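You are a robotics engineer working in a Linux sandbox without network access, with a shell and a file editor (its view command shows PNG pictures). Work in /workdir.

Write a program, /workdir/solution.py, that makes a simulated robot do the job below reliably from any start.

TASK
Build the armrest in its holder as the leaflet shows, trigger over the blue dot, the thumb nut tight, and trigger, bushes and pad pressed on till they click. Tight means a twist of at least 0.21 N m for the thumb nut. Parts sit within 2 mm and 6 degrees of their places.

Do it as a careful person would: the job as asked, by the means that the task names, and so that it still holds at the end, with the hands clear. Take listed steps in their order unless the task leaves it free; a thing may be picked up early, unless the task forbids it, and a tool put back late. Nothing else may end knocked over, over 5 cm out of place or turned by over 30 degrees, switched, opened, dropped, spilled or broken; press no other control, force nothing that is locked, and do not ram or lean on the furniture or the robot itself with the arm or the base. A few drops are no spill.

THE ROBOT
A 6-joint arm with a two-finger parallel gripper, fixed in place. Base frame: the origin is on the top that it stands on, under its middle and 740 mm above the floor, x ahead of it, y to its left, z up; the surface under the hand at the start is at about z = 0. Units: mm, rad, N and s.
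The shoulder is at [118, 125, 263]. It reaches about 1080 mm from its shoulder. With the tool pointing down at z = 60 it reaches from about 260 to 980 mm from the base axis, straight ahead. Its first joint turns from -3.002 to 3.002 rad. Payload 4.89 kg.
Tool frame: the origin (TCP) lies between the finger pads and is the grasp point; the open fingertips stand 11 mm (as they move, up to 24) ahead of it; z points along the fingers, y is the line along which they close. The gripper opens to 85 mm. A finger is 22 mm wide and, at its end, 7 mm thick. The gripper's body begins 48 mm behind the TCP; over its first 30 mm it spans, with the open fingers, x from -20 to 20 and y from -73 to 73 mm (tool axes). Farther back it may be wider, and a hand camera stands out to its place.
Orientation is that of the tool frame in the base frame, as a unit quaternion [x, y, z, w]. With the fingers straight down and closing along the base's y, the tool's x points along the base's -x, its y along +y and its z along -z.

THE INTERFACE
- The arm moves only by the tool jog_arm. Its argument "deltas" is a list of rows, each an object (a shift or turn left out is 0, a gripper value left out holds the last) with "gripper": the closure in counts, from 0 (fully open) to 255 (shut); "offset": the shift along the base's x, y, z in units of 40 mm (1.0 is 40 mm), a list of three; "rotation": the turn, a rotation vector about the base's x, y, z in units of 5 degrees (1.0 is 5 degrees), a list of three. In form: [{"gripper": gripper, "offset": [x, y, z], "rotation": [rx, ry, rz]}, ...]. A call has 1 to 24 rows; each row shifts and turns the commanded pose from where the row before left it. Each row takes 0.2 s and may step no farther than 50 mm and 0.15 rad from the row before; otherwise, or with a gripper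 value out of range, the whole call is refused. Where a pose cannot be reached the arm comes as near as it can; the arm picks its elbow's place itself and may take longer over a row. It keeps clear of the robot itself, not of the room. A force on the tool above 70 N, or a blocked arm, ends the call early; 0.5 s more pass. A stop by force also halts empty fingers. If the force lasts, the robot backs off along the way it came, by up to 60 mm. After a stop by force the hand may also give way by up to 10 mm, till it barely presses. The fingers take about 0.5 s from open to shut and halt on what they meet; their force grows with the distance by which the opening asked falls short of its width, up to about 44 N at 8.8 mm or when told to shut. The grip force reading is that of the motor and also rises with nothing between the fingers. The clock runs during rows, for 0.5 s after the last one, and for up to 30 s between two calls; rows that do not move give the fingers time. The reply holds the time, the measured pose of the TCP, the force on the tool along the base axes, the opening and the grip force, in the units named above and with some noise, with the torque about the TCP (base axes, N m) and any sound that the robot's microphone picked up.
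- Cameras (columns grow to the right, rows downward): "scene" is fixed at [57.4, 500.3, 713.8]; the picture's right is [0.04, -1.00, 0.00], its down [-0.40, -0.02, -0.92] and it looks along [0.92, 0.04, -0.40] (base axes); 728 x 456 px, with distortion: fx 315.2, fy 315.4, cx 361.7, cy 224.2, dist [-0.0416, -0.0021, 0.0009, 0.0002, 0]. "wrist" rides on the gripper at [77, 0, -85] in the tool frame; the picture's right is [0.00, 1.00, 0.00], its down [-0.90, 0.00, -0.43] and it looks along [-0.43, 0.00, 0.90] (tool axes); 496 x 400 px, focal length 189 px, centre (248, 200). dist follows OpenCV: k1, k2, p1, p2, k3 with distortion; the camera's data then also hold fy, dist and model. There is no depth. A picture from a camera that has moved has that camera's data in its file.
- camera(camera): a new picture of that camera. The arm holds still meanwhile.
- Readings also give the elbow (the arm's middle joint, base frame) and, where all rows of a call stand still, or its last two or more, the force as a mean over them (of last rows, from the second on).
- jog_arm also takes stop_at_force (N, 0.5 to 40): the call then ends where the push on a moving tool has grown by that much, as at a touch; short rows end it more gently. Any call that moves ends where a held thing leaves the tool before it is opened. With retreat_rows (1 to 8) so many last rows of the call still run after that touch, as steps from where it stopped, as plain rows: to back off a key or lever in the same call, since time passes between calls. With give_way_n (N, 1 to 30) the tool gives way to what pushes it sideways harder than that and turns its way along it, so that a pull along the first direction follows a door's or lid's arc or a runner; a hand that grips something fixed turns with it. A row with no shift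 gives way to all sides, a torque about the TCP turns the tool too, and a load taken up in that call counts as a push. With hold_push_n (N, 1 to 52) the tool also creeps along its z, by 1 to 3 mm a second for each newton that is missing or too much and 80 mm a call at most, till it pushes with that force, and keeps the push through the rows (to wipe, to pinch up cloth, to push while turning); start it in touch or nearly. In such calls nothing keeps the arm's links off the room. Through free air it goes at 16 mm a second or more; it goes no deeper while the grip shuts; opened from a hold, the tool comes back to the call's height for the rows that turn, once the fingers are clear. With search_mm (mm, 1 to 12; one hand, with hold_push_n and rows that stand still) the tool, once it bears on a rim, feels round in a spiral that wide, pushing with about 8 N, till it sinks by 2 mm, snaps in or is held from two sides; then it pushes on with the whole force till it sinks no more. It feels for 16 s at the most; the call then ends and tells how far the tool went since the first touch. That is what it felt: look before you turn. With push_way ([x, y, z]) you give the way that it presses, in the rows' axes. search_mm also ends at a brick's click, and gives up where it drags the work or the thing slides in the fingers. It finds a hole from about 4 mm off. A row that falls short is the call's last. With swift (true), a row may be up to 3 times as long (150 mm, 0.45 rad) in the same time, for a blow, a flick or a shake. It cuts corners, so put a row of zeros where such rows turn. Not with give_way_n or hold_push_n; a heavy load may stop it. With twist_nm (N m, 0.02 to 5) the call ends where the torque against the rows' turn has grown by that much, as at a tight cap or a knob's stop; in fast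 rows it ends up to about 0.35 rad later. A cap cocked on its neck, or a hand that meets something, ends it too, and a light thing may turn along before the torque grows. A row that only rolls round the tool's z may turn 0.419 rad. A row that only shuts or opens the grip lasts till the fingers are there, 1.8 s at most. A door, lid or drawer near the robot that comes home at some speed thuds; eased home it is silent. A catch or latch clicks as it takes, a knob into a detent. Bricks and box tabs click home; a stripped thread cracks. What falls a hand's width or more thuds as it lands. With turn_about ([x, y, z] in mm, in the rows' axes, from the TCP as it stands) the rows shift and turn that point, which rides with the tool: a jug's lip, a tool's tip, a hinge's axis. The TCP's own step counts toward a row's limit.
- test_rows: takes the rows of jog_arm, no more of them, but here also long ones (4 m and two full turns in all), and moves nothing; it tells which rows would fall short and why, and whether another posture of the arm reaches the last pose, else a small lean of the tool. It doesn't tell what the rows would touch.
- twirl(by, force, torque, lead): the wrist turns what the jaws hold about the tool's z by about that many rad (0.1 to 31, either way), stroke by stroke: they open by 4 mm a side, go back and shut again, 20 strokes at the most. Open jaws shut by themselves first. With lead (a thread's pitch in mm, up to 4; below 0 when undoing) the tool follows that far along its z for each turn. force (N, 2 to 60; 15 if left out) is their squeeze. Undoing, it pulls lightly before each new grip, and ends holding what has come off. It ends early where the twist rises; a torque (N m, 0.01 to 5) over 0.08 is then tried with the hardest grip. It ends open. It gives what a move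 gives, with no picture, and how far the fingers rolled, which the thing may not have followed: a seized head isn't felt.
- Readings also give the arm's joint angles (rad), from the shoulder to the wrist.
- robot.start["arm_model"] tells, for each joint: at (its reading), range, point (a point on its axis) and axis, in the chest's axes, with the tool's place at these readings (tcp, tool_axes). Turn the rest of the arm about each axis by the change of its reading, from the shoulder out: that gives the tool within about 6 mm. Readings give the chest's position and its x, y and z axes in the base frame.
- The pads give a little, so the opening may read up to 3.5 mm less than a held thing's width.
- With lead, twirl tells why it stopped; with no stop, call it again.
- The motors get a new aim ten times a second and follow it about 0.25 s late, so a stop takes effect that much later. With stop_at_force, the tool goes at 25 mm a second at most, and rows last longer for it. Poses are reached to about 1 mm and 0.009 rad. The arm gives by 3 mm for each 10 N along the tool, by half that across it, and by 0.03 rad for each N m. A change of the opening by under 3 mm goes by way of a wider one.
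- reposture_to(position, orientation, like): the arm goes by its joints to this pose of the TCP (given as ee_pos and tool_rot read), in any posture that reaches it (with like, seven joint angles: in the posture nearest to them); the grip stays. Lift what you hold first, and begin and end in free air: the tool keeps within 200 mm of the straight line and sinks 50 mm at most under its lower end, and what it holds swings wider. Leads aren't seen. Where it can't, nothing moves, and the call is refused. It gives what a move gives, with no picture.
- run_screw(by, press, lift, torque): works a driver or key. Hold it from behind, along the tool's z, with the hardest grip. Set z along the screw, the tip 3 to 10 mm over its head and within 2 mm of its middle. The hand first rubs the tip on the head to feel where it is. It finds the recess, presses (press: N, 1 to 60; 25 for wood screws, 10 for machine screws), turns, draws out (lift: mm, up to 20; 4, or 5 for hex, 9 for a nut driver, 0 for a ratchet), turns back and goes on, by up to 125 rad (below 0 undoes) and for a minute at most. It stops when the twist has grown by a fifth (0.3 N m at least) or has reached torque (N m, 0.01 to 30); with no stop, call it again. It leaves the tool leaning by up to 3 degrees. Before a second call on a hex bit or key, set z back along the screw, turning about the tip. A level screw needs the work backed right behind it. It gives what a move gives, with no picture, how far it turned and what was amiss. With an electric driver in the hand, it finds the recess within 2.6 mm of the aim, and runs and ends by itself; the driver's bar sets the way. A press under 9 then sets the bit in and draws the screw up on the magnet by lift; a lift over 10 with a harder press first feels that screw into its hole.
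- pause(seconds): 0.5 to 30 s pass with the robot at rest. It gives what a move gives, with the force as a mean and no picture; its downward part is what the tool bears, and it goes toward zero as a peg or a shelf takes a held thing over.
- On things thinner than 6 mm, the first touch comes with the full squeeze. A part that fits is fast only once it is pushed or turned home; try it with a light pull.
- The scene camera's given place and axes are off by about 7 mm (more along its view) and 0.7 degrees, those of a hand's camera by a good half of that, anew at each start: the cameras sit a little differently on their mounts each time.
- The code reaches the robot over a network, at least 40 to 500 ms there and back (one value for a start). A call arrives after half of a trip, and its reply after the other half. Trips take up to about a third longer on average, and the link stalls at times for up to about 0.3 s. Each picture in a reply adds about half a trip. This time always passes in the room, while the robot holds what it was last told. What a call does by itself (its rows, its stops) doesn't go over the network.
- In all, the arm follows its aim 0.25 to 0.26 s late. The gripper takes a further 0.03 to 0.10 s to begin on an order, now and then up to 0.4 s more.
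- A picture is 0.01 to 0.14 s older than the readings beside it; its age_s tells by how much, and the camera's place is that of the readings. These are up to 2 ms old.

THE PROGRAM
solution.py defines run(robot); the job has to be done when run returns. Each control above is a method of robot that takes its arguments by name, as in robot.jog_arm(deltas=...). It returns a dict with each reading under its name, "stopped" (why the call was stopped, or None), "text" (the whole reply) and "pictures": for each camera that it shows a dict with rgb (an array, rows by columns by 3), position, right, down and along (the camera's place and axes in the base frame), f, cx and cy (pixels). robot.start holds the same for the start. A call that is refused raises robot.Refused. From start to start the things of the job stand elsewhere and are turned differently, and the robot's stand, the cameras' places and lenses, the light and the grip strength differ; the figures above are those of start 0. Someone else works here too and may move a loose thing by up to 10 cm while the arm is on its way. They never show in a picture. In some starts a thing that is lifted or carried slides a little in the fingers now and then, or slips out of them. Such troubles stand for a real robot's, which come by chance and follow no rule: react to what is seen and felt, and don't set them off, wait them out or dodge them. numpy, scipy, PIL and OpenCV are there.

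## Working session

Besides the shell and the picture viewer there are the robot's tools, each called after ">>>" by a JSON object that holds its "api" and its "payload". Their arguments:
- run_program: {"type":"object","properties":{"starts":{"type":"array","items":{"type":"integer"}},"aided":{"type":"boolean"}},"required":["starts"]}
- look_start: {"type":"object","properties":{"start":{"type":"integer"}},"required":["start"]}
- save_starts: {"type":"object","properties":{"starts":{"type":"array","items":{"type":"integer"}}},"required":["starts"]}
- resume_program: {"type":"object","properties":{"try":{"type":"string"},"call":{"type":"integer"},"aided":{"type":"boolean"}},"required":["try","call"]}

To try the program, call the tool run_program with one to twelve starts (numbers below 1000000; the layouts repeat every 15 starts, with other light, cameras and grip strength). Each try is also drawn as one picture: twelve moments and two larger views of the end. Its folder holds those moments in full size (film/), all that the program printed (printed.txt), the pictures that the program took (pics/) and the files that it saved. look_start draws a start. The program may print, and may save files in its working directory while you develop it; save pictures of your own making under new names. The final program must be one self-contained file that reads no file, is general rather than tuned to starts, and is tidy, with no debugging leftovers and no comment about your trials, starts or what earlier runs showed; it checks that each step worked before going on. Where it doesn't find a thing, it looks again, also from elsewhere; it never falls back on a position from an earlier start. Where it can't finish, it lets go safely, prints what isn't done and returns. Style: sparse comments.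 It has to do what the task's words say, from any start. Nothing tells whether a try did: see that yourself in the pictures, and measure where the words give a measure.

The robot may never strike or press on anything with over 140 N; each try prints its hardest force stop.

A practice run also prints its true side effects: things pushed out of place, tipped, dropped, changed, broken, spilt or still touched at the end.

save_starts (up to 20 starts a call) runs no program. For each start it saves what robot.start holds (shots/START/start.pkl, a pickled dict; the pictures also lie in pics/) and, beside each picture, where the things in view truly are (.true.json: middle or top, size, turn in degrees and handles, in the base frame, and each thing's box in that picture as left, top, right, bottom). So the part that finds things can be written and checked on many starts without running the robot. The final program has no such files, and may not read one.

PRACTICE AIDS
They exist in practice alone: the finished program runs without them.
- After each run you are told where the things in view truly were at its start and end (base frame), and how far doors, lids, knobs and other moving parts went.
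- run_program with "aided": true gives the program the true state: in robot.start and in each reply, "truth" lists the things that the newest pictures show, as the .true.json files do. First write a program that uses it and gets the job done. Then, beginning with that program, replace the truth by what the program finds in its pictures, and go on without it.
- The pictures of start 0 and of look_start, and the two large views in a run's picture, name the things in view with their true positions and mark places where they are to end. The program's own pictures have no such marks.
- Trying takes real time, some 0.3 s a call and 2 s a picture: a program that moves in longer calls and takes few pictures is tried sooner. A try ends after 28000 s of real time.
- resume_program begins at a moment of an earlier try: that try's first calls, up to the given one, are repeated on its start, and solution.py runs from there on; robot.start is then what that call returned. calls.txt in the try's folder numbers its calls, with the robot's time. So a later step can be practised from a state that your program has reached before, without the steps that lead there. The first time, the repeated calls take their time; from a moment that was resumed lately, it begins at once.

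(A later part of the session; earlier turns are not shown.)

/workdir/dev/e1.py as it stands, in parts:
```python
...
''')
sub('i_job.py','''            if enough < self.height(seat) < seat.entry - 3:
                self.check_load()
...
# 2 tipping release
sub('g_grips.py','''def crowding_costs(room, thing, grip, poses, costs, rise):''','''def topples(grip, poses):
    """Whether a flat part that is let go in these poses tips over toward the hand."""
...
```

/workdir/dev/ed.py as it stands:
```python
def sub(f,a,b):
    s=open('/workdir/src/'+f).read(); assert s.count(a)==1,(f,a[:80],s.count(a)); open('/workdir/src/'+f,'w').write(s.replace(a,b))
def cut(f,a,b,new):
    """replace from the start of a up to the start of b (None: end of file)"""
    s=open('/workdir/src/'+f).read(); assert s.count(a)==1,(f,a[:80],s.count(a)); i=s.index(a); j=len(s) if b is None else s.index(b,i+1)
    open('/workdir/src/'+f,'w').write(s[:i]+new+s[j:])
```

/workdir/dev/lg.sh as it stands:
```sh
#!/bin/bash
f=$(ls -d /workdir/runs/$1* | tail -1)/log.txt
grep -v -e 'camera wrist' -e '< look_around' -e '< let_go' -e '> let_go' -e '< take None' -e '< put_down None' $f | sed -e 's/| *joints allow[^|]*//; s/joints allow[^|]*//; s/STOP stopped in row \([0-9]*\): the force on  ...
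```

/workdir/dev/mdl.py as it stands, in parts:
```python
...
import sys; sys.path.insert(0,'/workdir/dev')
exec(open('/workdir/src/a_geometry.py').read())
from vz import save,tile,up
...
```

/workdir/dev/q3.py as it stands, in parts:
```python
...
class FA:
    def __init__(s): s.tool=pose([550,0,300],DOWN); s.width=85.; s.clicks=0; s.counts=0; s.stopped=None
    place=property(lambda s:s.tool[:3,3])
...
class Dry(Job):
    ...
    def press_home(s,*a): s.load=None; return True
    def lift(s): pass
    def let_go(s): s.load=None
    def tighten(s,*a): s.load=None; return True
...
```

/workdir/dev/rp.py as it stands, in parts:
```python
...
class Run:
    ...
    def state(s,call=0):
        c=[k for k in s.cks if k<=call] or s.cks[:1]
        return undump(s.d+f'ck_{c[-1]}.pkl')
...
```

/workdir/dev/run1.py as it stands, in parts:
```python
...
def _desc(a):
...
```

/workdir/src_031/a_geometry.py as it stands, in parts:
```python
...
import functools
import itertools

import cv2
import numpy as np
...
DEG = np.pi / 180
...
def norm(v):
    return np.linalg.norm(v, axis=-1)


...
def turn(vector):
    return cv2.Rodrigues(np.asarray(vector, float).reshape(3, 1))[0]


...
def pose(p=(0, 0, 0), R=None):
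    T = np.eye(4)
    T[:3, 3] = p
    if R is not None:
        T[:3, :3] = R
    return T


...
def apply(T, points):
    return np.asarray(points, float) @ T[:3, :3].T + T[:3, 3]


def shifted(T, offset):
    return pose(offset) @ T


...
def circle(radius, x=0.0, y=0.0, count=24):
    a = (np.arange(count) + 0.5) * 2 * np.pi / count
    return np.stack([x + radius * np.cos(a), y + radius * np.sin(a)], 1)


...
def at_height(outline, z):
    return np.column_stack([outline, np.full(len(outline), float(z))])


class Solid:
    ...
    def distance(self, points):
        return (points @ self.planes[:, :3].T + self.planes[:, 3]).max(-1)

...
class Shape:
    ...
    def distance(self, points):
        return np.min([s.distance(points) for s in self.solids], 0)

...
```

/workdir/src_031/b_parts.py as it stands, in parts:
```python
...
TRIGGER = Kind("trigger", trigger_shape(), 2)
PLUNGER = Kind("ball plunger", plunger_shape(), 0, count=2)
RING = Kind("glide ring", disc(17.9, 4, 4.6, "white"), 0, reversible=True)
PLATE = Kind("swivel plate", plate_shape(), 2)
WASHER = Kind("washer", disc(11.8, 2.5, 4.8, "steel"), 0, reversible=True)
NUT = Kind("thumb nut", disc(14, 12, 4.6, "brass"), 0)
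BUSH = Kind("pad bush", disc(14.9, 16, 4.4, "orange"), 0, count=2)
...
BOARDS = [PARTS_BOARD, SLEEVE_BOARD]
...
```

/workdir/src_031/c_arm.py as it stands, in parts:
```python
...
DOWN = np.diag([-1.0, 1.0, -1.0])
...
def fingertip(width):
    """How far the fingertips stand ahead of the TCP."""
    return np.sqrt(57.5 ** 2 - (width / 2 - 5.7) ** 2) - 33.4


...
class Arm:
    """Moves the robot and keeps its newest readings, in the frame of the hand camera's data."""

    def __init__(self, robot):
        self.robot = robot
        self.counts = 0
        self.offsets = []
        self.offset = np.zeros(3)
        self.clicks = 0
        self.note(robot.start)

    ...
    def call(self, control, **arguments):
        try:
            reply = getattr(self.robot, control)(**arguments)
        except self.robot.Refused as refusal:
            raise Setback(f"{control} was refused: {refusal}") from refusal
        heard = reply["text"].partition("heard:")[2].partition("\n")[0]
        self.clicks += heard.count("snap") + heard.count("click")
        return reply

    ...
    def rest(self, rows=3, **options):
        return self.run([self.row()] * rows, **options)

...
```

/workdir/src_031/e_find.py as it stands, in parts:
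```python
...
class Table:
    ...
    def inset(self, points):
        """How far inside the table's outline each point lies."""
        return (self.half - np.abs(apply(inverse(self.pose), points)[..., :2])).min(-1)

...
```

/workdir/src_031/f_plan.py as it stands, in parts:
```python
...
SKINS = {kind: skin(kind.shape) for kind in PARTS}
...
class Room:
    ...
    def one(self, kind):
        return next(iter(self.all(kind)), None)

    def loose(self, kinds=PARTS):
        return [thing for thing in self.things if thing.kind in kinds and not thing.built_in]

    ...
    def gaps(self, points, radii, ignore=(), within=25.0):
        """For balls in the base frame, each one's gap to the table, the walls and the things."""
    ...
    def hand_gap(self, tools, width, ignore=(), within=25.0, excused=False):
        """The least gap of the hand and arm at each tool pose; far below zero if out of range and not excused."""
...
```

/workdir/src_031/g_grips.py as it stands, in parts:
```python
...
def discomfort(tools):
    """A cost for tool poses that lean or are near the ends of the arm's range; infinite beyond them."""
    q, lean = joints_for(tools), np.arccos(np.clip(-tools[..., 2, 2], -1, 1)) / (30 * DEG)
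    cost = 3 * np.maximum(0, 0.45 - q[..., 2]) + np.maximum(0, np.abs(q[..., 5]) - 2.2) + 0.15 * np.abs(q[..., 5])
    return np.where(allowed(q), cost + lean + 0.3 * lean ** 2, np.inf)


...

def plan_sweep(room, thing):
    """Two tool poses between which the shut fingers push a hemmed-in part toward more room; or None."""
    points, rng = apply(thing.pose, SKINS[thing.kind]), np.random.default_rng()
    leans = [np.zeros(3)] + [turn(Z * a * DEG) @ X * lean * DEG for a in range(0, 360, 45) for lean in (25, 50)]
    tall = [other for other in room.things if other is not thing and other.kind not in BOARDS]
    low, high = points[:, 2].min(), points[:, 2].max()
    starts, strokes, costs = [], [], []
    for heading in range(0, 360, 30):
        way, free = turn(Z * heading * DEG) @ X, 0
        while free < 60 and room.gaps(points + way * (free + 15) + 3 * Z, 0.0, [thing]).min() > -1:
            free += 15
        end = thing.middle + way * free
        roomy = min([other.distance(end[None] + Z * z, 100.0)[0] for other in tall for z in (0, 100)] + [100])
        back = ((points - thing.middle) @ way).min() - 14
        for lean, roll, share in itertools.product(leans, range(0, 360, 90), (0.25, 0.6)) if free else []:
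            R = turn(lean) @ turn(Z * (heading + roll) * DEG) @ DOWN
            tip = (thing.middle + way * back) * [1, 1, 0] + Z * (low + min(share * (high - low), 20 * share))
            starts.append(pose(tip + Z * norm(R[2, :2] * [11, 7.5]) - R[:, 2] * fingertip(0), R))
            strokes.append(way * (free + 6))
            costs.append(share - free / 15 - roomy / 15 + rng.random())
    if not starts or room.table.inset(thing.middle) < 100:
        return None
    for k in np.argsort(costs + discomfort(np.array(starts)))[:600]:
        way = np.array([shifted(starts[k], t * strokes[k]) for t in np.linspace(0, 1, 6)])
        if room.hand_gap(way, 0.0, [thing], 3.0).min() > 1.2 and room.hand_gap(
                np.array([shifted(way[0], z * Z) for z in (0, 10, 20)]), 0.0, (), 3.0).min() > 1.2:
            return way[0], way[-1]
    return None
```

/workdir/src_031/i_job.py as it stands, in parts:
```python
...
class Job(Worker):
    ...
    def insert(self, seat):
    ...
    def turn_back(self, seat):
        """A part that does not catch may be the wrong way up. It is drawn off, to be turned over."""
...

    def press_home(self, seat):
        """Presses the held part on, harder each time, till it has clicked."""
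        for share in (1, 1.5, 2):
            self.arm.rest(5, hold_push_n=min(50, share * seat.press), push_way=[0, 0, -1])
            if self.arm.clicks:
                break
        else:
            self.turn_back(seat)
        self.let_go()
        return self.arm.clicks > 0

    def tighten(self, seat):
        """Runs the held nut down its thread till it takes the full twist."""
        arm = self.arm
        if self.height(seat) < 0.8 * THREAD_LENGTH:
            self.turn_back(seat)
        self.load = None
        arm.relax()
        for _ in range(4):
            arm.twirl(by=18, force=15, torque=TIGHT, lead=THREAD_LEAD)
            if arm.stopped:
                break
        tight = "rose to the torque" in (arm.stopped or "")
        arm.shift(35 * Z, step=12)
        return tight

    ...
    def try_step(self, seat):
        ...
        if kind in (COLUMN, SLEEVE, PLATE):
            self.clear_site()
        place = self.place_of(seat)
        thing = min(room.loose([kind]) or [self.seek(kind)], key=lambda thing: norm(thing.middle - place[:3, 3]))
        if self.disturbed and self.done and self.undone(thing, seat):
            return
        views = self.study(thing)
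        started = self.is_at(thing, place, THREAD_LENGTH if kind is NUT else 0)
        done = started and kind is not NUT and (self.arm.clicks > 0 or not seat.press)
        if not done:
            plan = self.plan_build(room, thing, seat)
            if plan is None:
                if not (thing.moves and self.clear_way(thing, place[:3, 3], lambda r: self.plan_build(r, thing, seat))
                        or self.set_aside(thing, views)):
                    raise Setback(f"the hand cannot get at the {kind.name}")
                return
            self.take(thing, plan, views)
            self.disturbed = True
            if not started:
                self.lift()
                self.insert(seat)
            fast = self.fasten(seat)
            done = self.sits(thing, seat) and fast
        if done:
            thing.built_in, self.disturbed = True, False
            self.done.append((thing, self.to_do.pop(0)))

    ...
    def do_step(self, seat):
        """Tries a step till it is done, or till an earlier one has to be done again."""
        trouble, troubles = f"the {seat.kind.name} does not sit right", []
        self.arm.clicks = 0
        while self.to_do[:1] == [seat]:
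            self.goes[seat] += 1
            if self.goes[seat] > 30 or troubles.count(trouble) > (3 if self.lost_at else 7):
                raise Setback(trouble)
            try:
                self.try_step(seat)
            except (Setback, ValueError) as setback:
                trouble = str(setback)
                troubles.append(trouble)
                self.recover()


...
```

```bash
cd /workdir && dev/lg.sh 031_start75 200 | grep -v -e '^#' -e height -e check_load -e follow -e comes_free -e draw_in -e '< search' | grep -e plate -e checkpoint | cut -c1-230 | head -90
```

```text
<swivel plate [723.34,-75.21,8.5] up[1.5,-22.7]+ yaw-175.6>
==== checkpoint column after call 62 cpu 46
> set_aside <swivel plate [723.34,-75.21,8.5] up[1.5,-22.7]+ yaw-175.6>
> study <swivel plate [723.34,-75.21,8.5] up[1.5,-22.7]+ yaw-175.6>
< recognise [4] <swivel plate [723.02,-75.34,9] up[1.7,-22.8]+ yaw-175.5> support 0.72 cpu3
> clear_way <swivel plate [723.02,-75.34,9] up[1.7,-22.8]+ yaw-175.5> [723.3,-78.9,17.2] function 0
> push <swivel plate [723.02,-75.34,9] up[1.7,-22.8]+ yaw-175.5> None
> clear_way <swivel plate [723.02,-75.34,9] up[1.7,-22.8]+ yaw-175.5> [723.3,-78.9,17.2] function 0
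> push <swivel plate [723.02,-75.34,9] up[1.7,-22.8]+ yaw-175.5> [[803.6,-78.89,29.08] up[0,0]- yaw180,[752.6,-78.89,29.08] up[0,0]- yaw180]
> study <swivel plate [697.86,-75.11,9] up[1.7,-22.8]+ yaw-175.5>
< recognise [4] <swivel plate [677.55,-92.25,5.6] up[1,-14.9]+ yaw-175.7> support 0.72 cpu3
> set_aside <swivel plate [677.55,-92.25,5.6] up[1,-14.9]+ yaw-175.7>
> study <swivel plate [677.55,-92.25,5.6] up[1,-14.9]+ yaw-175.7>
< recognise [4] <swivel plate [677.59,-92.13,6.1] up[1,-15.5]+ yaw-175.7> support 0.74 cpu4
> clear_way <swivel plate [677.59,-92.13,6.1] up[1,-15.5]+ yaw-175.7> [677.7,-94.5,14.7] function 0
> push <swivel plate [677.59,-92.13,6.1] up[1,-15.5]+ yaw-175.7> None
> clear_way <swivel plate [677.59,-92.13,6.1] up[1,-15.5]+ yaw-175.7> [677.7,-94.5,14.7] function 0
> push <swivel plate [677.59,-92.13,6.1] up[1,-15.5]+ yaw-175.7> [[758.12,-94.54,28.97] up[0,0]- yaw90,[692.12,-94.54,28.97] up[0,0]- yaw90]
> study <swivel plate [644.25,-92.29,6.1] up[1,-15.5]+ yaw-175.7>
< recognise [2] <swivel plate [622.08,-95.32,-0.2] yaw-175.4> support 0.69 cpu1
> set_aside <swivel plate [622.08,-95.32,-0.2] yaw-175.4>
> study <swivel plate [622.08,-95.32,-0.2] yaw-175.4>
< recognise [2] <swivel plate [622.02,-95.21,-0.2] yaw-175.3> support 0.63 cpu1
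> clear_way <swivel plate [622.02,-95.21,-0.2] yaw-175.3> [622,-95.2,8.7] function 0
> push <swivel plate [622.02,-95.21,-0.2] yaw-175.3> None
> clear_way <swivel plate [622.02,-95.21,-0.2] yaw-175.3> [622,-95.2,8.7] function 0
> push <swivel plate [622.02,-95.21,-0.2] yaw-175.3> None
==== checkpoint sleeve after call 226 cpu 128
> set_aside <swivel plate [622.02,-95.21,-0.2] yaw-175.3>
> study <swivel plate [622.02,-95.21,-0.2] yaw-175.3>
< recognise [2] <swivel plate [621.86,-95.03,-0.2] yaw-175.3> support 0.72 cpu1
> clear_way <swivel plate [621.86,-95.03,-0.2] yaw-175.3> [621.9,-95,8.7] function 0
> push <swivel plate [621.86,-95.03,-0.2] yaw-175.3> None
> clear_way <swivel plate [621.86,-95.03,-0.2] yaw-175.3> [621.9,-95,8.7] function 0
> push <swivel plate [621.86,-95.03,-0.2] yaw-175.3> None
==== checkpoint trigger after call 262 cpu 159
==== checkpoint ball plunger after call 299 cpu 161
==== checkpoint ball plunger after call 361 cpu 169
==== checkpoint glide ring after call 489 cpu 182
==== checkpoint swivel plate after call 520 cpu 184
> try_step seat(swivel plate,0)
> study <swivel plate [621.86,-95.03,-0.2] yaw-175.3>
< recognise [2] <swivel plate [621.85,-95.47,-0.2] yaw-175.2> support 0.78 cpu1
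> set_aside <swivel plate [621.85,-95.47,-0.2] yaw-175.2> [2]
> clear_way <swivel plate [621.85,-95.47,-0.2] yaw-175.2> [621.8,-95.5,8.7] function 0
> push <swivel plate [621.85,-95.47,-0.2] yaw-175.2> None
> clear_way <swivel plate [621.85,-95.47,-0.2] yaw-175.2> [621.8,-95.5,8.7] function 0
> push <swivel plate [621.85,-95.47,-0.2] yaw-175.2> None
! try_step SETBACK the hand cannot get at the swivel plate
> try_step seat(swivel plate,0)
> study <swivel plate [621.85,-95.47,-0.2] yaw-175.2>
< recognise [2] <swivel plate [621.77,-95.52,-0.2] yaw-175.2> support 0.76 cpu1
> set_aside <swivel plate [621.77,-95.52,-0.2] yaw-175.2> [2]
> clear_way <swivel plate [621.77,-95.52,-0.2] yaw-175.2> [621.8,-95.5,8.7] function 0
> push <swivel plate [621.77,-95.52,-0.2] yaw-175.2> None
> clear_way <swivel plate [621.77,-95.52,-0.2] yaw-175.2> [621.8,-95.5,8.7] function 0
> push <swivel plate [621.77,-95.52,-0.2] yaw-175.2> None
! try_step SETBACK the hand cannot get at the swivel plate
> try_step seat(swivel plate,0)
> study <swivel plate [621.77,-95.52,-0.2] yaw-175.2>
< recognise [2] <swivel plate [621.84,-95.54,-0.2] yaw-175.3> support 0.78 cpu1
> set_aside <swivel plate [621.84,-95.54,-0.2] yaw-175.3> [2]
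> clear_way <swivel plate [621.84,-95.54,-0.2] yaw-175.3> [621.8,-95.5,8.7] function 0
> push <swivel plate [621.84,-95.54,-0.2] yaw-175.3> None
> clear_way <swivel plate [621.84,-95.54,-0.2] yaw-175.3> [621.8,-95.5,8.7] function 0
> push <swivel plate [621.84,-95.54,-0.2] yaw-175.3> None
! try_step SETBACK the hand cannot get at the swivel plate
> try_step seat(swivel plate,0)
> study <swivel plate [621.84,-95.54,-0.2] yaw-175.3>
< recognise [2] <swivel plate [621.93,-95.41,-0.2] yaw-175.3> support 0.77 cpu1
> set_aside <swivel plate [621.93,-95.41,-0.2] yaw-175.3> [2]
> clear_way <swivel plate [621.93,-95.41,-0.2] yaw-175.3> [621.9,-95.4,8.7] function 0
> push <swivel plate [621.93,-95.41,-0.2] yaw-175.3> None
> clear_way <swivel plate [621.93,-95.41,-0.2] yaw-175.3> [621.9,-95.4,8.7] function 0
> push <swivel plate [621.93,-95.41,-0.2] yaw-175.3> None
! try_step SETBACK the hand cannot get at the swivel plate
> try_step seat(swivel plate,0)
> study <swivel plate [621.93,-95.41,-0.2] yaw-175.3>
< recognise [2] <swivel plate [621.93,-95.36,-0.2] yaw-175.3> support 0.78 cpu1
> set_aside <swivel plate [621.93,-95.36,-0.2] yaw-175.3> [2]
> clear_way <swivel plate [621.93,-95.36,-0.2] yaw-175.3> [621.9,-95.4,8.7] function 0
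> push <swivel plate [621.93,-95.36,-0.2] yaw-175.3> None
> clear_way <swivel plate [621.93,-95.36,-0.2] yaw-175.3> [621.9,-95.4,8.7] function 0
> push <swivel plate [621.93,-95.36,-0.2] yaw-175.3> None
! try_step SETBACK the hand cannot get at the swivel plate
> try_step seat(swivel plate,0)
> study <swivel plate [621.93,-95.36,-0.2] yaw-175.3>
< recognise [2] <swivel plate [621.83,-95.41,-0.2] yaw-175.3> support 0.77 cpu1
> set_aside <swivel plate [621.83,-95.41,-0.2] yaw-175.3> [2]
> clear_way <swivel plate [621.83,-95.41,-0.2] yaw-175.3> [621.8,-95.4,8.7] function 0
```

```bash
cd /workdir && dev/lg.sh 031_start68 220 | awk '/checkpoint trigger/{f=1} /checkpoint ball/{f=0} f' | grep -v -e height -e '< search' | sed -n '14,90p'; grep -l 'pop' runs/0*/log.txt
```

```text
#121 2r d=[-2,-1.4,-3.2] g129 -> t242.3 p[298,-19,82.8] F[0.4,-0.2,-0.2] w41.8 
#122 6r d=[-11.2,-7.7,-24.8] g129 {'saf': 6} -> t244.2 p[287.1,-27.3,58.1] F[-0.4,-0.5,0.3] w41.8 
#123 2r d=[-1.2,0.1,-1.8] g129 -> t245.3 p[285.4,-27.1,56.9] F[0.1,-0.3,1.1] w41.8 
#124 1r d=[0.2,0,-0.3] g129 -> t246.3 p[285.8,-27.5,56] F[-0.5,-0.4,-0.6] w41.8 
#125 1r d=[0,0.1,0.1] g129 -> t247.2 p[285.7,-27.4,56] F[0.9,-0.5,1] w41.8 
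#126 1r d=[0,0,0] g255 -> t248.8 p[285.6,-27.3,56.2] F[0.2,0.3,1.9] w23.7 gf28.6 
#127 2r d=[0,0,0] g255 -> t249.8 p[285.6,-27.3,56.2] F[-0.5,0,0.2] w23.7 gf29.3 
> comes_free 25.00
#128 4r d=[0,0,25] g255 {'saf': 20} -> t251.6 p[284.7,-27.7,80.8] F[-0.5,0,-0.9] w23.7 gf28.7 
< comes_free True 
> draw_in 
< draw_in None 
> put_down [453.93,394.2,0.2] yaw40.0
#129 20r d=[176.6,428.9,0.7] g255 -> t256.4 p[463.1,402.3,82.2] F[-0.2,0.8,-0.3] w23.7 gf28.9 
< check_load View held [-19.73,0,53.62] up[29.2,0]- yaw-180.0 nominal [-19.5,0,54.03] up[28.6,0]- yaw180.0 support 0.77
#131 2r d=[-1.5,-0.8,-13.8] g255 -> t257.9 p[461.8,401.1,68.4] F[-0.1,0.2,-0.4] w23.7 gf28.9 
#132 5r d=[0,0,-15] g255 {'saf': 4} -> t259.6 p[461.6,401.1,59.4] F[0.4,-0.8,0.7] w23.7 gf29.5 STOPF5| 
#133 1r d=[0,0,0] g129 -> t260.7 p[461.5,401,59.3] F[0,-0.4,-0.6] w42.2 
#134 3r d=[13.5,11.3,30.3] g129 -> t262.0 p[474.4,412,90.1] F[-0.4,0,0.5] w42.2 
< set_aside True 
< try_step None cpu1
> try_step seat(trigger,80.0)
> study <trigger [454.13,394.13,3.09] up[-0.2,-0.4]+ yaw40.1>
#135 1r d=[0,0,0] g0 -> t263.3 p[474.3,412,89.7] F[-0.3,-0.4,0.7] w84.8 
#136 9r d=[-20.4,12.8,-19.7] g0 -> t266.0 p[452.8,425,69.1] F[-0.3,-0.4,0] w84.8 
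#138 13r d=[-38.8,-8.2,-14.7] g0 -> t269.8 p[414.3,417.5,54.9] F[-0.1,-0.5,0.2] w84.8 
< recognise [2] <trigger [453.98,394.16,-0.3] yaw38.4> support 0.65 cpu1
< study [2] cpu1
< plan_build Plan(c0.2 w24 pt[0,0,39] tcp[0,0,59.3] lean0/0 open42.0/42.0 goal[587.87,175.88,109.41] up[-0.1,0.3]+ yaw44.8) 
> take <trigger [453.98,394.16,-0.3] yaw38.4> Plan(c0.2 w24 pt[0,0,39] tcp[0,0,59.3] lean0/0 open42.0/42.0 goal[587.87,175.88,109.41] up[-0.1,0.3]+ yaw44.8) [2]
#140 18r d=[39.5,-22.6,39.1] g0 -> t275.0 p[454.1,394.9,93.9] F[0.6,0.1,0.4] w84.8 
#141 1r d=[0,0,0] g129 -> t276.1 p[453.9,394.8,93.6] F[0.9,0.6,-0.5] w42.0 
#143 2r d=[0,0.1,-4.6] g129 -> t277.6 p[453.9,394.8,89.3] F[0,0,0.1] w42.0 
#144 6r d=[0,0.1,-28.3] g129 {'saf': 6} -> t279.4 p[453.9,394.2,61.3] F[0,0.2,0.6] w42.0 
#145 2r d=[0,0.7,-2.3] g129 -> t280.5 p[454.2,395.4,59.4] F[0.4,0,0.3] w42.0 
#146 1r d=[-0.2,-0.2,-0.2] g129 -> t281.4 p[454.2,395.4,59.4] F[-0.7,-0.3,-0.5] w42.0 
#147 1r d=[-0.1,-0.2,-0.1] g129 -> t282.3 p[454.1,395.3,57.9] F[-0.9,1.2,-0.2] w42.0 
#148 1r d=[0,0,0] g255 -> t283.9 p[454,395.4,58.2] F[-1.2,0.1,1.5] w23.7 gf28.7 
#149 2r d=[0,0,0] g255 -> t285.0 p[454,395.4,58.2] F[-0.4,-1.3,0.6] w23.7 gf29.0 
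> comes_free 25.00
#150 4r d=[0,0,25] g255 {'saf': 20} -> t286.7 p[453.3,394.6,83.1] F[-0.5,-0.7,0.7] w23.7 gf29.4 
< comes_free True 
> draw_in 
< draw_in None 
> insert seat(trigger,80.0)
#151 12r d=[134.6,-217.5,143.5] g255 -> t290.6 p[588.2,177.9,226.4] F[-0.4,-0.2,0.9] w23.7 gf28.8 
< check_load View held [0.63,0.05,58.26] up[-0.4,0]- yaw-180.0 nominal [0,0,59.25] up[0,0]- yaw180.0 support 0.59
< follow None <sleeve [530.84,119.17,56.62] up[-0.1,0.4]+ yaw44.9>
#153 3r d=[-0.7,-0.8,-15.8] g255 -> t293.1 p[587.8,176.1,210.2] F[-0.8,-0.1,-0.5] w23.7 gf28.6 
< check_load View held [0.29,0.08,58.22] up[0.2,0]- yaw-179.9 nominal [0,0,59.25] up[0,0]- yaw180.0 support 0.51
< follow None <sleeve [531.16,119.29,56.52] up[-0.1,0.4]+ yaw44.9>
#155 2r d=[0.1,1.3,-3.7] g255 -> t294.6 p[587.8,178.3,207.5] F[0.7,0.1,-1] w23.7 gf29.1 
#156 1r d=[0,-0.5,-0.5] g255 -> t295.5 p[588.5,177.3,206.5] F[-0.2,-0.4,-0.1] w23.7 gf29.0 
#157 1r d=[-0.2,0,0] g255 -> t296.4 p[587.8,178,206.9] F[-0.2,-0.5,-0.5] w23.7 gf29.0 
> feel_in seat(trigger,80.0) 0.00
#158 11r d=[0,0,-41.4] g255 {'saf': 4} -> t299.6 p[588,177.5,167.7] F[-0.2,1.1,0.3] w23.7 gf28.9 STOPF11| heard: snap
< feel_in True 
< insert None 
> press_home seat(trigger,80.0)
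#159 5r d=[0,0,0] g255 {'hold_push_n': 12,'push_way': [0,0,-1]} -> t301.3 p[589.5,178.2,166.5] F[1.5,2,11.5] w23.7 gf28.5 
#160 3r d=[0,0.3,3.2] g255 -> t302.6 p[589.4,178.1,166.6] F[0.5,0.4,5.1] w23.7 gf28.9 
#161 3r d=[0,0,1.7] g255 -> t303.9 p[589,177.9,166.8] F[0.9,1.4,4.1] w23.7 gf28.4 
#162 3r d=[0,0,1.2] g255 -> t305.2 p[588.7,177.9,167] F[0.4,-0.2,0] w23.7 gf29.5 
#163 1r d=[0,0,0] g129 -> t306.5 p[588.7,177.9,167] F[0.4,0.7,-0.3] w42.0 | heard: pop
#164 3r d=[-0.1,0.2,35] g129 -> t307.8 p[587.9,177.5,202.1] F[-0.4,0.6,-0.1] w42.0 
< press_home True 
> sits <trigger [588.77,176.78,108.72] up[-0.2,0.2]+ yaw45.0> seat(trigger,80.0)
#165 1r d=[0,0,0] g0 -> t308.9 p[587.9,177.4,201.9] F[1.1,-0.6,0.2] w85.2 
#166 3r d=[21,36.4,-37.3] g0 -> t310.3 p[608.7,214.3,164.6] F[-0.4,0.1,-0.7] w85.2 
#168 12r d=[-37.3,6.6,-6.2] g0 -> t313.7 p[571.4,221.2,159.6] F[-0.6,0.7,-0.8] w85.2 
< follow None <sleeve [530.57,118.84,56.57] up[-0.1,0.1]+ yaw44.8>
< sits True <trigger [586.93,175.1,109.63] up[0.6,0.4]+ yaw45.2> off[-0.1,-0.1,0] support 0.67
< try_step None cpu1
#170 1r d=[0,0,0] g0 -> t315.0 p[571.5,221.3,159.6] F[-0.2,0.1,-0.1] w85.2 
runs/029_start54/log.txt
runs/031_start68/log.txt
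```

```bash
cd /workdir && for s in 63 70; do dev/lg.sh 031_start$s 330 | awk '/checkpoint thumb/{f=1} /checkpoint pad bush/{f=0} f' | grep -e twirl -e Plan -e 'sits' -e check_load -e recognise -e height | grep -v '> take' | cut -c1-330; echo; done
```

```text
< recognise [2] <thumb nut [562.16,-145.22,11.8] yaw29.6> support 0.64 cpu1
< plan_build Plan(c0.0 w28 pt[0,0,6] tcp[0,0,26] lean0/1 open46.0/46.0 goal[530.38,119.02,157.05] up[0.9,-0.4]+ yaw0.9) 
< check_load View held [0.37,-0.01,26] up[0.6,0]- yaw-180.0 nominal [0,0,26] up[0,0]- yaw180.0 support 0.57
< check_load View held [0.28,-0.01,25.99] up[1,0]- yaw180.0 nominal [0,0,26] up[0,0]- yaw180.0 support 0.61
< height 16.52 
< height 7.62 
< height 7.62 
< height 7.62 
#424 twirl {'by': 18,'force': 15,'torque': 0.3,'lead': 1.25} -> t980.9 p[533.6,119.6,189.5] F[-0.9,-0.2,-0.2] w40.5 | fingers rolled: 17.994 | strokes: 7
#425 twirl {'by': 18,'force': 15,'torque': 0.3,'lead': 1.25} -> t1049.7 p[533.4,118,190.5] F[-0.1,-0.9,-0.6] w40.5 | fingers rolled: 17.994 | strokes: 7
#426 twirl {'by': 18,'force': 15,'torque': 0.3,'lead': 1.25} -> t1051.8 p[532.7,118,194.1] F[0.3,0.3,-0.9] w0.0 gf21.1 STOP the grip shut on nothing | fingers rolled: 0.0 | strokes: 0 | stopped: the grip shut on nothing
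> sits <thumb nut [531.15,118.85,164.68] up[1.1,-0.6]+ yaw0.2> seat(thumb nut,0)
< sits True <thumb nut [530.14,120.43,157.81] up[0.2,0.9]+ yaw44.4> off[-0.2,0.5,0.8] support 0.64
< recognise [2] <thumb nut [530.12,119.98,156.93] yaw46.4> support 0.66 cpu1
< plan_build Plan(c2.5 w28 pt[0,0,6] tcp[0,0,26] lean0/1 open46.0/46.0 goal[530.36,120.04,157.04] up[0.3,-0.5]+ yaw-0.0) 
< height 0.09 
< height 0.09 
#450 twirl {'by': 18,'force': 15,'torque': 0.3,'lead': 1.25} -> t1106.7 p[530.7,120.6,182.9] F[0.4,0.4,1.1] w40.6 STOP the twist at the wrist rose to the torque asked for | fingers rolled: 1.885 | strokes: 3 | stopped: the twist at the wrist rose to the torque asked for
> sits <thumb nut [530.8,120.01,157.03] yaw-5.5> seat(thumb nut,0)
< sits True <thumb nut [530.06,120.47,157.29] up[-0.2,0.7]+ yaw44.1> off[0.3,0.4,0.2] support 0.66

< recognise [4] <thumb nut [753.15,9.58,4.58] up[-0.5,-20.3]+ yaw-15.4> support 0.76 cpu5
< plan_build Plan(c1.3 w28 pt[0,0,6] tcp[0,0,26] lean21/0 open46.0/46.0 goal[808.5,60.3,157.15] up[0.3,-0.2]+ yaw-0.2) 
< check_load View held [0.47,-0.04,29.86] up[0,0]- yaw180.0 nominal [0,0,26] up[0,0]- yaw180.0 support 0.57
< check_load View held [0.53,-0.06,29.86] up[-0.2,0]- yaw180.0 nominal [0,0,26] up[0,0]- yaw180.0 support 0.59
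< height 17.04 
< height 7.84 
< height 7.84 
< height 7.84 
#609 twirl {'by': 18,'force': 15,'torque': 0.3,'lead': 1.25} -> t1176.6 p[810.2,59.1,193.7] F[0.7,0.5,-0.6] w41.4 | fingers rolled: 17.994 | strokes: 7
#610 twirl {'by': 18,'force': 15,'torque': 0.3,'lead': 1.25} -> t1215.2 p[810.6,59.8,196.5] F[-0.3,-0.3,0.8] w0.0 gf15.4 STOP the grip shut on nothing | fingers rolled: 6.807 | strokes: 3 | stopped: the grip shut on nothing
> sits <thumb nut [808.79,59.1,164.99] up[0.4,-0.2]+ yaw-0.2> seat(thumb nut,0)
< sits False <thumb nut [809.46,60.32,159.94] up[0.1,-0.9]+ yaw0.2> off[1.1,0.5,2.8] support 0.74
< recognise [2] <thumb nut [809.79,60.68,160] yaw0.7> support 0.70 cpu3
< plan_build Plan(c2.6 w28 pt[0,0,6] tcp[0,0,26] lean0/0 open46.0/46.0 goal[808.33,59.8,157.15] up[0.3,-0.4]+ yaw-0.2) 
< height 3.01 
< height 3.01 
#635 twirl {'by': 18,'force': 15,'torque': 0.3,'lead': 1.25} -> t1321.7 p[810.4,59.9,182.5] F[-0.7,0.3,0] w42.3 STOP the twist at the wrist rose to the torque asked for | fingers rolled: 16.214 | strokes: 8 | stopped: the twist at the wrist rose to the torque asked for
> sits <thumb nut [809.7,60.69,160.06] up[0,-0.1]+ yaw1.4> seat(thumb nut,0)
< sits True <thumb nut [808.95,60.21,156.89] up[-1.1,-0.4]+ yaw-1.3> off[0.4,-1,-0.3] support 0.75
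```

```bash
cd /workdir && dev/lg.sh 029_start54 220 | grep -v -e height | grep -B14 -A12 'heard: pop'; grep -n -i 'pop' runs/031_start68/calls.txt | head; grep -rhoi 'heard: [a-z ,]*' runs/*/log.txt | sort | uniq -c
```

```text
#464 16r d=[363.9,-197.7,166] g255 -> t918.8 p[860.9,58.7,217.8] F[-0.4,-0.3,0.2] w28.6 gf26.4 
< check_load View held [-0.54,0.01,26.53] up[0.7,0]- yaw180.0 nominal [0,0,27.34] up[0,0]- yaw180.0 support 0.70
< follow None <swivel plate [809.6,60.94,147.9] up[-0.1,-0.7]+ yaw-2.3>
#466 3r d=[-1,-0.5,-16.3] g255 -> t921.0 p[859.6,57.9,202.2] F[-0.5,0.3,0.3] w28.6 gf26.5 
< check_load View held [-0.64,-0.02,24.26] up[1.4,0]- yaw180.0 nominal [0,0,27.34] up[0,0]- yaw180.0 support 0.75
< follow None <swivel plate [809.74,60.92,147.96] up[-0.1,-0.6]+ yaw-2.2>
#468 2r d=[0.7,0.4,-6.9] g255 -> t922.2 p[860,58.9,195] F[-0.3,-0.1,-0.2] w28.6 gf27.0 
#469 1r d=[0.1,-0.3,0.1] g255 -> t923.0 p[859.7,57.7,195.1] F[0,-0.3,0.4] w28.6 gf26.7 
#470 1r d=[0.2,0.2,0.1] g255 -> t923.8 p[859.7,57.8,194.9] F[0,0.8,-0.4] w28.6 gf26.7 
> feel_in seat(pad bush,50.0) -0.00
#471 5r d=[0,0,-17.6] g255 {'saf': 4} -> t925.4 p[861.2,57.5,178.4] F[1.3,-1.6,2] w28.6 gf26.8 | heard: snap
< feel_in True 
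< insert None 
> press_home seat(pad bush,50.0)
#472 5r d=[0,0,0] g255 {'hold_push_n': 20,'push_way': [0,0,-1]} -> t927.0 p[862.5,57.6,177] F[2.3,-0.4,20.1] w28.6 gf26.6 | heard: pop
#473 3r d=[0.3,0,5.1] g255 -> t928.2 p[862.2,57.9,177.3] F[1.1,-0.4,10.9] w28.6 gf26.9 
#474 3r d=[0,0,3.7] g255 -> t929.5 p[861.8,58.1,177.6] F[1.5,-1.2,4.9] w28.6 gf26.7 
#475 3r d=[0,0,1.6] g255 -> t930.7 p[861.4,57.6,178.2] F[1.5,-0.3,3.4] w28.6 gf26.4 
#476 1r d=[0,0,0] g111 -> t931.7 p[860.9,57.6,176.9] F[0.8,-0.2,0.3] w47.9 
#477 3r d=[0.6,-0.4,35] g111 -> t932.9 p[860.7,57.4,211.8] F[-0.2,0.7,0.8] w48.3 
< press_home True 
> sits <pad bush [860.95,58.13,153.92] up[-0.3,-0.5]+ yaw-2.1> seat(pad bush,50.0)
#478 1r d=[0,0,0] g0 -> t933.9 p[860.8,57.3,212] F[-1,0.7,-1.1] w85.2 
#479 2r d=[32,1.2,-8] g0 -> t935.0 p[893.7,58.5,204.2] F[-0.2,-0.1,0.2] w85.2 
#481 20r d=[-61.5,16.2,-0.2] g0 -> t939.8 p[831.4,74.3,203.5] F[-0.1,0.1,-0.4] w85.2 
< follow None <swivel plate [810.17,60.95,148] up[0,-0.7]+ yaw-1.7>
< sits True <pad bush [860.12,59.61,155.12] up[-0.9,0.2]+ yaw-1.6> off[-0.1,0.4,0.1] support 0.80
      2 heard: pop
    109 heard: snap
     18 heard: thud
      2 heard: thud 
      1 heard: thud, thud
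```

```bash
cd /workdir && for d in runs/031_start*; do echo "== $d"; grep -A7 '> press_home' $d/log.txt | grep -e press_home -e '^#' | sed -e 's/.*> press_home seat(\([a-z ]*\),.*/\n\1:/; s/^#[0-9]* .* -> t[0-9.]* p\[[^,]*,[^,]*, \([^]]*\)\] F\(\[[^]]*\]\) w\([0-9.]*\).*| *\(heard: [a-z]*\)/z\1 \2 \4/; s/^#[0-9]* .* -> t[0-9.]* p\[[^,]*,[^,]*, \([^]]*\)\] F\(\[[^]]*\]\) w\([0-9.]*\).*/z\1 \2/; /< press/d' | tr -d ' ' | awk 'BEGIN{ORS=" "} /^$/{print "\n"; next} {print}' | cut -c1-170; done | head -60
```

```text
== runs/031_start61

 trigger: z168.8[2.8,-0.5,9.8] z168.9[2.1,-0.8,5.3] z169.0[2.3,-0.3,3.8] z168.9[0.6,-0.2,3.4] z168.5[0.1,0.5,-0.3] z203.2[0.1,0.8,-0.4] 
 padbush: z182.2[-5.7,-0.2,21.2] z182.2[-1.1,0.6,9.2] z182.3[0.3,0.5,3.9] z182.4[1.0,-0.5,0.3] z182.4[-0.5,0.5,1.0] z217.6[-0.3,0.2,0.2] 
 padbush: z181.0[2.9,0.3,17.7] z181.0[2.2,-1.5,10.8] z181.1[1.6,-0.9,5.4] z181.1[0.4,-0.5,2.4] z180.0[0.0,-0.1,-0.3] z216.1[-0.4,-0.5,0.5] 
 armpad: z178.9[-2.5,-0.6,22.1] z178.9[-0.6,-1.3,12.9] z179.3[-0.2,-1.0,6.3] z179.3[0.9,-0.6,2.4] z179.3[-0.6,1.3,0.4] z209.8[-0.3,0.3,-0.1] 
== runs/031_start63

 trigger: z166.6[0.9,3.6,10.3] z166.9[-0.4,0.9,2.9] z167.0[-0.3,0.4,-0.4] z167.0[0.2,1.0,0.0] z201.9[-0.3,-0.6,0.5] 
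 padbush: z181.3[-4.9,-1.9,21.1] z181.5[-1.7,-0.9,5.2] z181.6[-0.4,0.0,1.5] z181.6[-0.6,1.6,-0.2] z217.0[-0.3,-0.1,-0.2] 
 padbush: z181.3[2.3,2.1,20.2] z181.4[-0.3,0.8,8.4] z181.6[1.0,1.5,3.6] z181.8[1.3,1.4,1.4] z181.8[0.1,0.6,-0.1] z216.6[-1.0,0.2,-0.4] 
 armpad: z179.3[-4.3,2.2,23.6] z179.5[-0.7,0.8,9.9] z179.5[0.4,1.8,3.8] z179.5[1.4,2.0,0.5] z179.2[-1.5,-0.1,0.4] z214.6[-0.3,0.2,0.0] 
== runs/031_start64

 trigger: z169.6[1.1,-0.8,11.2] z169.8[1.4,-0.7,6.0] z170.0[1.3,-1.0,4.7] z169.9[0.5,-0.1,2.4] z169.4[0.4,0.4,-0.4] z203.9[-0.3,1.1,-0.1] 
 padbush: z183.8[-3.4,2.5,19.4] z183.9[-1.9,1.2,10.0] z184.0[-0.7,-0.4,4.1] z184.1[1.3,-0.2,1.0] z184.0[0.1,0.2,0.4] z216.8[0.4,0.4,-0.7] 
 padbush: z179.8[1.0,-2.2,18.2] z179.9[1.1,-1.3,11.3] z180.1[-0.4,-0.3,5.1] z180.3[0.5,-0.4,3.5] z179.3[-0.6,-0.4,0.2] z214.9[0.1,-0.1,0.1] 
 armpad: z179.8[-3.9,3.9,22.4]heard:snap z179.8[-0.7,0.1,12.1] z180.0[0.3,0.4,5.8] z180.0[-1.3,0.5,2.5] z180.0[-0.1,-0.1,0.1] z212.6[0.0,-0.5,0.3] 
== runs/031_start65

 trigger: z168.7[-0.6,4.1,10.3] z168.7[0.4,1.5,4.1] z169.0[-0.5,1.2,1.8] z169.0[-0.9,-0.7,0.4] z169.0[0.3,0.0,-0.4] z205.0[0.0,0.1,-0.5] 
 padbush: z181.0[-0.2,-1.3,19.4] z181.5[-0.5,-0.6,7.9] z181.8[0.2,-0.7,3.1] z182.2[0.7,0.8,-1.9] z182.2[1.4,0.2,0.8] z218.0[0.6,0.0,-0.1] 
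 padbush: z181.8[-1.7,5.2,19.4] z181.8[1.5,-0.3,5.5] z182.0[-0.6,-0.7,0.5] z181.9[0.2,0.2,0.3] z217.5[0.6,0.0,0.5] 
 armpad: z179.5[-1.1,6.2,24.9] z179.5[-1.1,1.4,9.1] z179.5[-0.1,-0.8,0.3] z179.5[0.5,-1.0,0.3] z179.5[0.4,1.0,-0.1] z214.7[-0.1,1.0,-0.1] 
== runs/031_start66

 trigger: z168.4[3.4,-0.6,11.4] z168.4[2.5,0.0,6.0] z168.4[-0.2,-0.2,2.9] z168.4[0.9,0.0,3.2] z167.9[0.9,-0.1,0.1] z203.5[1.0,0.1,0.2] 
 padbush: z181.7[-5.4,0.5,18.9] z181.7[0.2,1.3,8.5] z181.9[-0.9,1.4,4.5] z182.0[1.9,0.7,1.6] z181.9[0.6,0.4,0.4] z214.9[-0.5,-0.6,1.2] 
 padbush: z180.8[-0.1,-0.7,18.9] z180.9[1.2,-0.1,11.0] z181.0[0.5,-0.8,5.6] z181.0[1.5,-1.1,3.2] z180.4[-0.4,0.4,-0.3] z215.5[0.7,0.3,0.8] 
 armpad: z179.3[-3.7,-2.6,23.4] z179.4[-1.4,-1.5,14.2] z179.4[1.0,-2.1,5.0] z179.5[1.5,-1.6,1.4] z179.4[-0.3,0.3,0.8] z213.8[0.2,-0.9,0.5] 
== runs/031_start67

 trigger: z166.8[2.7,0.6,11.5] z166.9[2.5,-1.0,7.9] z167.2[1.5,-0.7,3.2] z167.6[-0.9,0.2,-1.6] z167.7[0.8,-1.1,0.0] z203.0[-0.2,0.3,0.2] 
 padbush: z178.0[-4.2,3.4,17.1] z178.8[1.0,-0.5,3.9] z178.8[1.2,-0.3,3.3] z178.7[2.4,-0.8,-2.3] z179.9[0.2,0.3,0.7] z215.7[-0.5,0.6,0.5] 
 padbush: z181.6[2.0,0.9,20.1] z181.6[1.5,-1.0,8.6] z181.7[1.9,-1.2,3.8] z181.7[-0.7,-0.3,0.8] z181.6[-1.5,0.5,-0.9] z217.6[0.3,-0.1,0.6] 
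 armpad: z179.8[-4.0,1.5,23.0] z179.9[-0.7,0.3,7.9] z179.9[-0.1,-0.5,2.8] z179.9[0.9,-1.7,-0.8] z179.7[-0.5,0.3,0.5] z214.4[-1.0,0.5,0.7] 
== runs/031_start68

 trigger: z166.5[1.5,2.0,11.5] z166.6[0.5,0.4,5.1] z166.8[0.9,1.4,4.1] z167.0[0.4,-0.2,0.0] z167.0[0.4,0.7,-0.3]heard:pop z202.1[-0.4,0.6,-0.1] 
 padbush: z182.0[-3.7,-1.0,19.0] z182.0[-0.8,-0.1,5.7] z182.2[0.4,0.4,0.6] z182.1[0.7,-0.9,-0.4] z217.8[-0.1,0.6,-0.7] 
 padbush: z179.4[-0.3,2.3,20.7] z179.8[0.0,-0.1,9.5] z180.5[-0.5,-0.5,3.8] z180.7[-0.2,0.1,0.2] z180.7[-0.8,0.2,0.1] z214.4[0.0,0.6,0.0] 
 armpad: z179.4[-2.8,-0.3,22.3] z179.4[0.6,-1.6,6.4] z179.6[1.1,-0.3,3.8] z179.6[0.4,-0.2,-0.2] z179.6[0.7,0.4,-0.4] z215.0[0.4,0.0,-0.3] 
== runs/031_start69

 trigger: z168.0[3.4,-0.3,10.1] z168.4[1.0,0.3,6.0] z168.8[0.2,0.3,3.6] z168.9[-0.1,0.1,0.2] z168.8[0.0,0.5,-0.4] z203.3[-0.3,0.9,-1.2] 
 padbush: z182.5[-6.0,0.3,20.7] z182.6[-2.5,-1.3,10.8] z182.7[-1.0,1.0,2.5] z182.7[1.9,-0.7,0.4] z182.7[-0.2,-0.3,0.6] z218.4[-1.1,1.0,0.6] 
 padbush: z182.2[2.4,-0.3,19.9] z182.4[1.9,-0.5,10.8] z182.6[1.8,0.0,5.3] z182.5[1.4,-0.4,2.8] z181.9[-0.4,0.2,-0.3] z215.9[-0.2,-0.1,-0.3] 
 armpad: z179.4[-6.5,0.3,23.9] z179.4[-1.0,0.4,15.0] z179.5[-0.8,0.9,5.2] z179.5[1.3,1.6,2.5] z179.4[-0.5,0.2,-0.5] z211.7[-0.1,-0.1,-0.8] 
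== runs/031_start70

 trigger: z167.7[3.0,0.1,10.9] z167.6[1.4,1.7,7.6] z167.9[1.2,1.2,3.8] z168.2[1.6,1.4,0.1] z168.2[0.7,-0.3,-0.6] z202.4[0.6,-1.2,0.2] 
 padbush: z180.5[-2.5,1.0,19.0] z180.7[-0.3,0.0,8.5] z180.7[0.3,-0.3,3.0] z180.8[0.4,-0.2,0.5] z180.5[-0.6,0.2,-0.2] z215.8[0.1,-0.6,-0.2] 
 padbush: z181.5[1.0,0.3,18.8] z181.5[4.0,1.7,11.3] z181.6[2.6,0.5,5.6] z181.6[2.5,0.1,3.5] z181.6[0.1,-0.2,-0.6] z215.3[-0.4,0.2,-0.3] 
 armpad: z178.8[-4.5,0.7,22.7] z178.9[-0.7,-0.7,12.2] z178.9[0.6,-0.5,7.3] z179.2[2.2,-1.0,2.6] z179.1[-0.1,0.2,-0.7] z211.1[0.5,0.5,-0.3] 
== runs/031_start75

 trigger: z166.6[3.6,0.3,11.3] z166.7[1.6,0.1,4.5] z166.8[1.5,-0.1,4.2] z167.0[0.8,-0.6,1.7] z166.7[0.7,0.4,0.4] z201.8[-0.3,-0.2,0.5] 
```

```bash
cd /workdir/dev && cat > e4.py <<'EOF'
from ed import *
sub('a_geometry.py','''import itertools
''','''import itertools
import re
''')
sub('c_arm.py','''        self.clicks = 0
''','''        self.catch = None
''')
sub('c_arm.py','''        self.clicks += heard.count("snap") + heard.count("click")
''','''        for sound in re.findall("snap|click|pop", heard):
            self.catch = "loose" if sound == "pop" else "fast"
''')
sub('c_arm.py','''"""Moves the robot and keeps its newest readings, in the frame of the hand camera's data."""''','''"""Moves the robot and keeps its newest readings, in the frame of the hand camera's data.
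    It also listens for a catch: a snap leaves that fast, a pop loose."""''')
cut('i_job.py','''    def press_home(self, seat):''','''    def tighten(''','''    def press_home(self, seat):
        """Presses the held part on, harder each time, till it has clicked."""
        arm = self.arm
        for share in (1, 1.5, 2):
            if not arm.catch:
                arm.rest(5, hold_push_n=min(50, share * seat.press), push_way=[0, 0, -1])
        if not arm.catch:
            self.turn_back(seat)
        self.let_go()
        return arm.catch == "fast"

''')
sub('i_job.py','''(self.arm.clicks > 0 or not seat.press)''','''(self.arm.catch == "fast" or not seat.press)''')
sub('i_job.py','''            self.disturbed = True
            if not started:
                self.lift()
                self.insert(seat)
''','''            self.disturbed, self.arm.catch = True, None
            if not started:
                self.lift()
                self.insert(seat)
            elif seat.press and self.comes_free(25.0):
                self.arm.catch = None
                self.insert(seat)
            elif seat.press:
                self.arm.catch = self.arm.catch or "fast"
''')
sub('i_job.py','''        self.arm.clicks = 0
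''','''        self.arm.catch = None
''')
cut('g_grips.py','''def plan_sweep(room, thing):''',None,'''def sweeps(room, thing):
    """Ways to push a part toward more room, as (cost, where the fingertips start, stroke)."""
    points = apply(thing.pose, SKINS[thing.kind])
    tall = [other for other in room.things if other is not thing and other.kind not in BOARDS]
    low, high, spots = points[:, 2].min(), points[:, 2].max(), points - thing.middle
    levels = {low + 0.25 * min(20, high - low): 0.25, low + 0.6 * min(20, high - low): 0.6, max(low + 1, high - 4.5): 1.5}
    for heading in range(0, 360, 30):
        (way, side, _), free = turn(Z * heading * DEG).T, 0
        while free < 60 and room.gaps(points + way * (free + 15) + 3 * Z, 0.0, [thing]).min() > -1:
            free += 15
        end, around = thing.middle + way * free, at_height(circle(14, count=8), 3)
        roomy = min([other.distance(end[None] + Z * z, 100.0)[0] for other in tall for z in (0, 100)] + [100]) / 15
        roomy += 10 * np.mean(room.gaps(points[:, None] + way * free + around, 0.0, [thing]).min(0) > -1)
        for share, (level, cost) in itertools.product((0, -0.7, 0.7), levels.items()) if free else []:
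            aside = share * (spots @ side).max()
            front = spots[(np.abs(spots @ side - aside) < 8) & (points[:, 2] > level + 1)]
            if len(front) and (share == 0 or abs(aside) > 20):
                tip = thing.middle * [1, 1, 0] + side * aside + way * ((front @ way).min() - 14) + Z * level
                yield cost + abs(share) - free / 15 - roomy, tip, way * (free + 6)


def plan_sweep(room, thing):
    """Two tool poses between which the shut fingers push a hemmed-in part toward more room; or None."""
    leans = [np.zeros(3)] + [turn(Z * a * DEG) @ X * lean * DEG for a in range(0, 360, 45) for lean in (25, 50)]
    found, rng = [], np.random.default_rng()
    for cost, tip, stroke in sweeps(room, thing) if room.table.inset(thing.middle) > 100 else []:
        axes = [turn(lean) @ turn(Z * (np.arctan2(stroke[1], stroke[0]) + roll * DEG)) @ DOWN
                for lean, roll in itertools.product(leans, range(0, 360, 90))]
        starts = np.array([pose(tip + Z * norm(R[2, :2] * [11, 7.5]) - R[:, 2] * fingertip(0), R) for R in axes])
        costs = cost + discomfort(starts) + rng.random()
        found += [(costs[k], starts[k], stroke) for k in np.flatnonzero(room.hand_gap(starts, 0.0, (), 3.0) > 1.2)]
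    for _, start, stroke in sorted(found, key=lambda entry: entry[0])[:600]:
        way = np.array([shifted(start, t * stroke) for t in np.linspace(0, 1, 6)])
        above = np.array([shifted(start, z * Z) for z in (10, 20)])
        if room.hand_gap(way, 0.0, [thing], 3.0).min() > 1.2 and room.hand_gap(above, 0.0, (), 3.0).min() > 1.2:
            return way[0], way[-1]
    return None
''')
sub('../dev/q3.py','''s.clicks=0;''','''s.catch=None;''')
sub('../dev/q3.py','''    def lift(s): pass''','''    def lift(s): pass
    def comes_free(s,h): return True''')
EOF
python3 e4.py && cd .. && dev/mkd.sh && cd dev && cat > u5.py <<'EOF'
from rp import *
import time
r=Run('031_start75')
for call in (62,520):
    w=r.state(call); t=w.room.one(PLATE); print(S._desc(t))
    for k in range(3):
        t0=time.time(); e=plan_sweep(w.room,t)
        print(e and (e[0][:3,3].round(1),(e[1]-e[0])[:3,3].round(),round(np.degrees(np.arccos(-e[0][2,2])))),round(time.time()-t0,1))
w=Run('031_start63').state(0)
for t in w.room.loose([PLUNGER,NUT,BUSH,WASHER,RING,TRIGGER]):
    t0=time.time(); e=plan_sweep(w.room,t)
    print(S._desc(t),e and (e[0][:3,3].round(1),(e[1]-e[0])[:3,3].round(),round(np.degrees(np.arccos(-e[0][2,2])))),round(time.time()-t0,1))
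EOF
python3 u5.py
```

```text
<swivel plate [723.34, -75.21, 8.5] up[1.5, -22.7]+ yaw-175.6>
(array([656.1, -78.7,  45.8]), array([66.,  0.,  0.]), 0) 0.8
(array([636.9, -85.8,  37.2]), array([66.,  0.,  0.]), 25) 0.7
(array([656.1, -78.7,  45.8]), array([66.,  0.,  0.]), 0) 0.7
<swivel plate [621.86, -95.03, -0.2] up[-0.0, -0.0]+ yaw-175.3>
(array([701.6, -87.6,  28.2]), array([-18., -10.,   0.]), 0) 0.1
(array([701.6, -87.6,  28.2]), array([-18., -10.,   0.]), 0) 0.1
(array([701.6, -87.6,  28.2]), array([-18., -10.,   0.]), 0) 0.1
<glide ring [327.33, -139.0, 23.8] up[0.0, -0.0]+ yaw44.2> None 1.5
<pad bush [393.29, -269.33, 11.8] up[-0.0, -0.0]+ yaw57.6> (array([ 378.9, -294.3,   39.6]), array([33., 57.,  0.]), 0) 0.3
<pad bush [211.45, -125.3, -0.2] up[0.0, 0.0]+ yaw61.3> (array([ 233. , -107.4,   30. ]), array([-33., -57.,   0.]), 25) 0.2
<thumb nut [562.4, -145.38, 11.8] up[-0.0, 0.0]+ yaw31.9> (array([ 548.4, -169.6,   38.6]), array([33., 57.,  0.]), 0) 0.4
<trigger [572.75, 259.21, -0.3] up[-0.0, 0.0]+ yaw99.5> (array([596.7, 245.4,  35.8]), array([-57.,  33.,   0.]), 0) 0.3
<ball plunger [490.26, 95.85, 7.7] up[-0.0, -0.0]+ yaw38.0> (array([493.1,  71.5,  36.6]), array([-33.,  57.,   0.]), 25) 0.3
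<ball plunger [545.82, 99.49, 7.7] up[-0.0, -0.0]+ yaw-129.1> None 0.2
<washer [513.96, -81.73, 24.27] up[0.8, -0.2]+ yaw27.0> None 1.6
```

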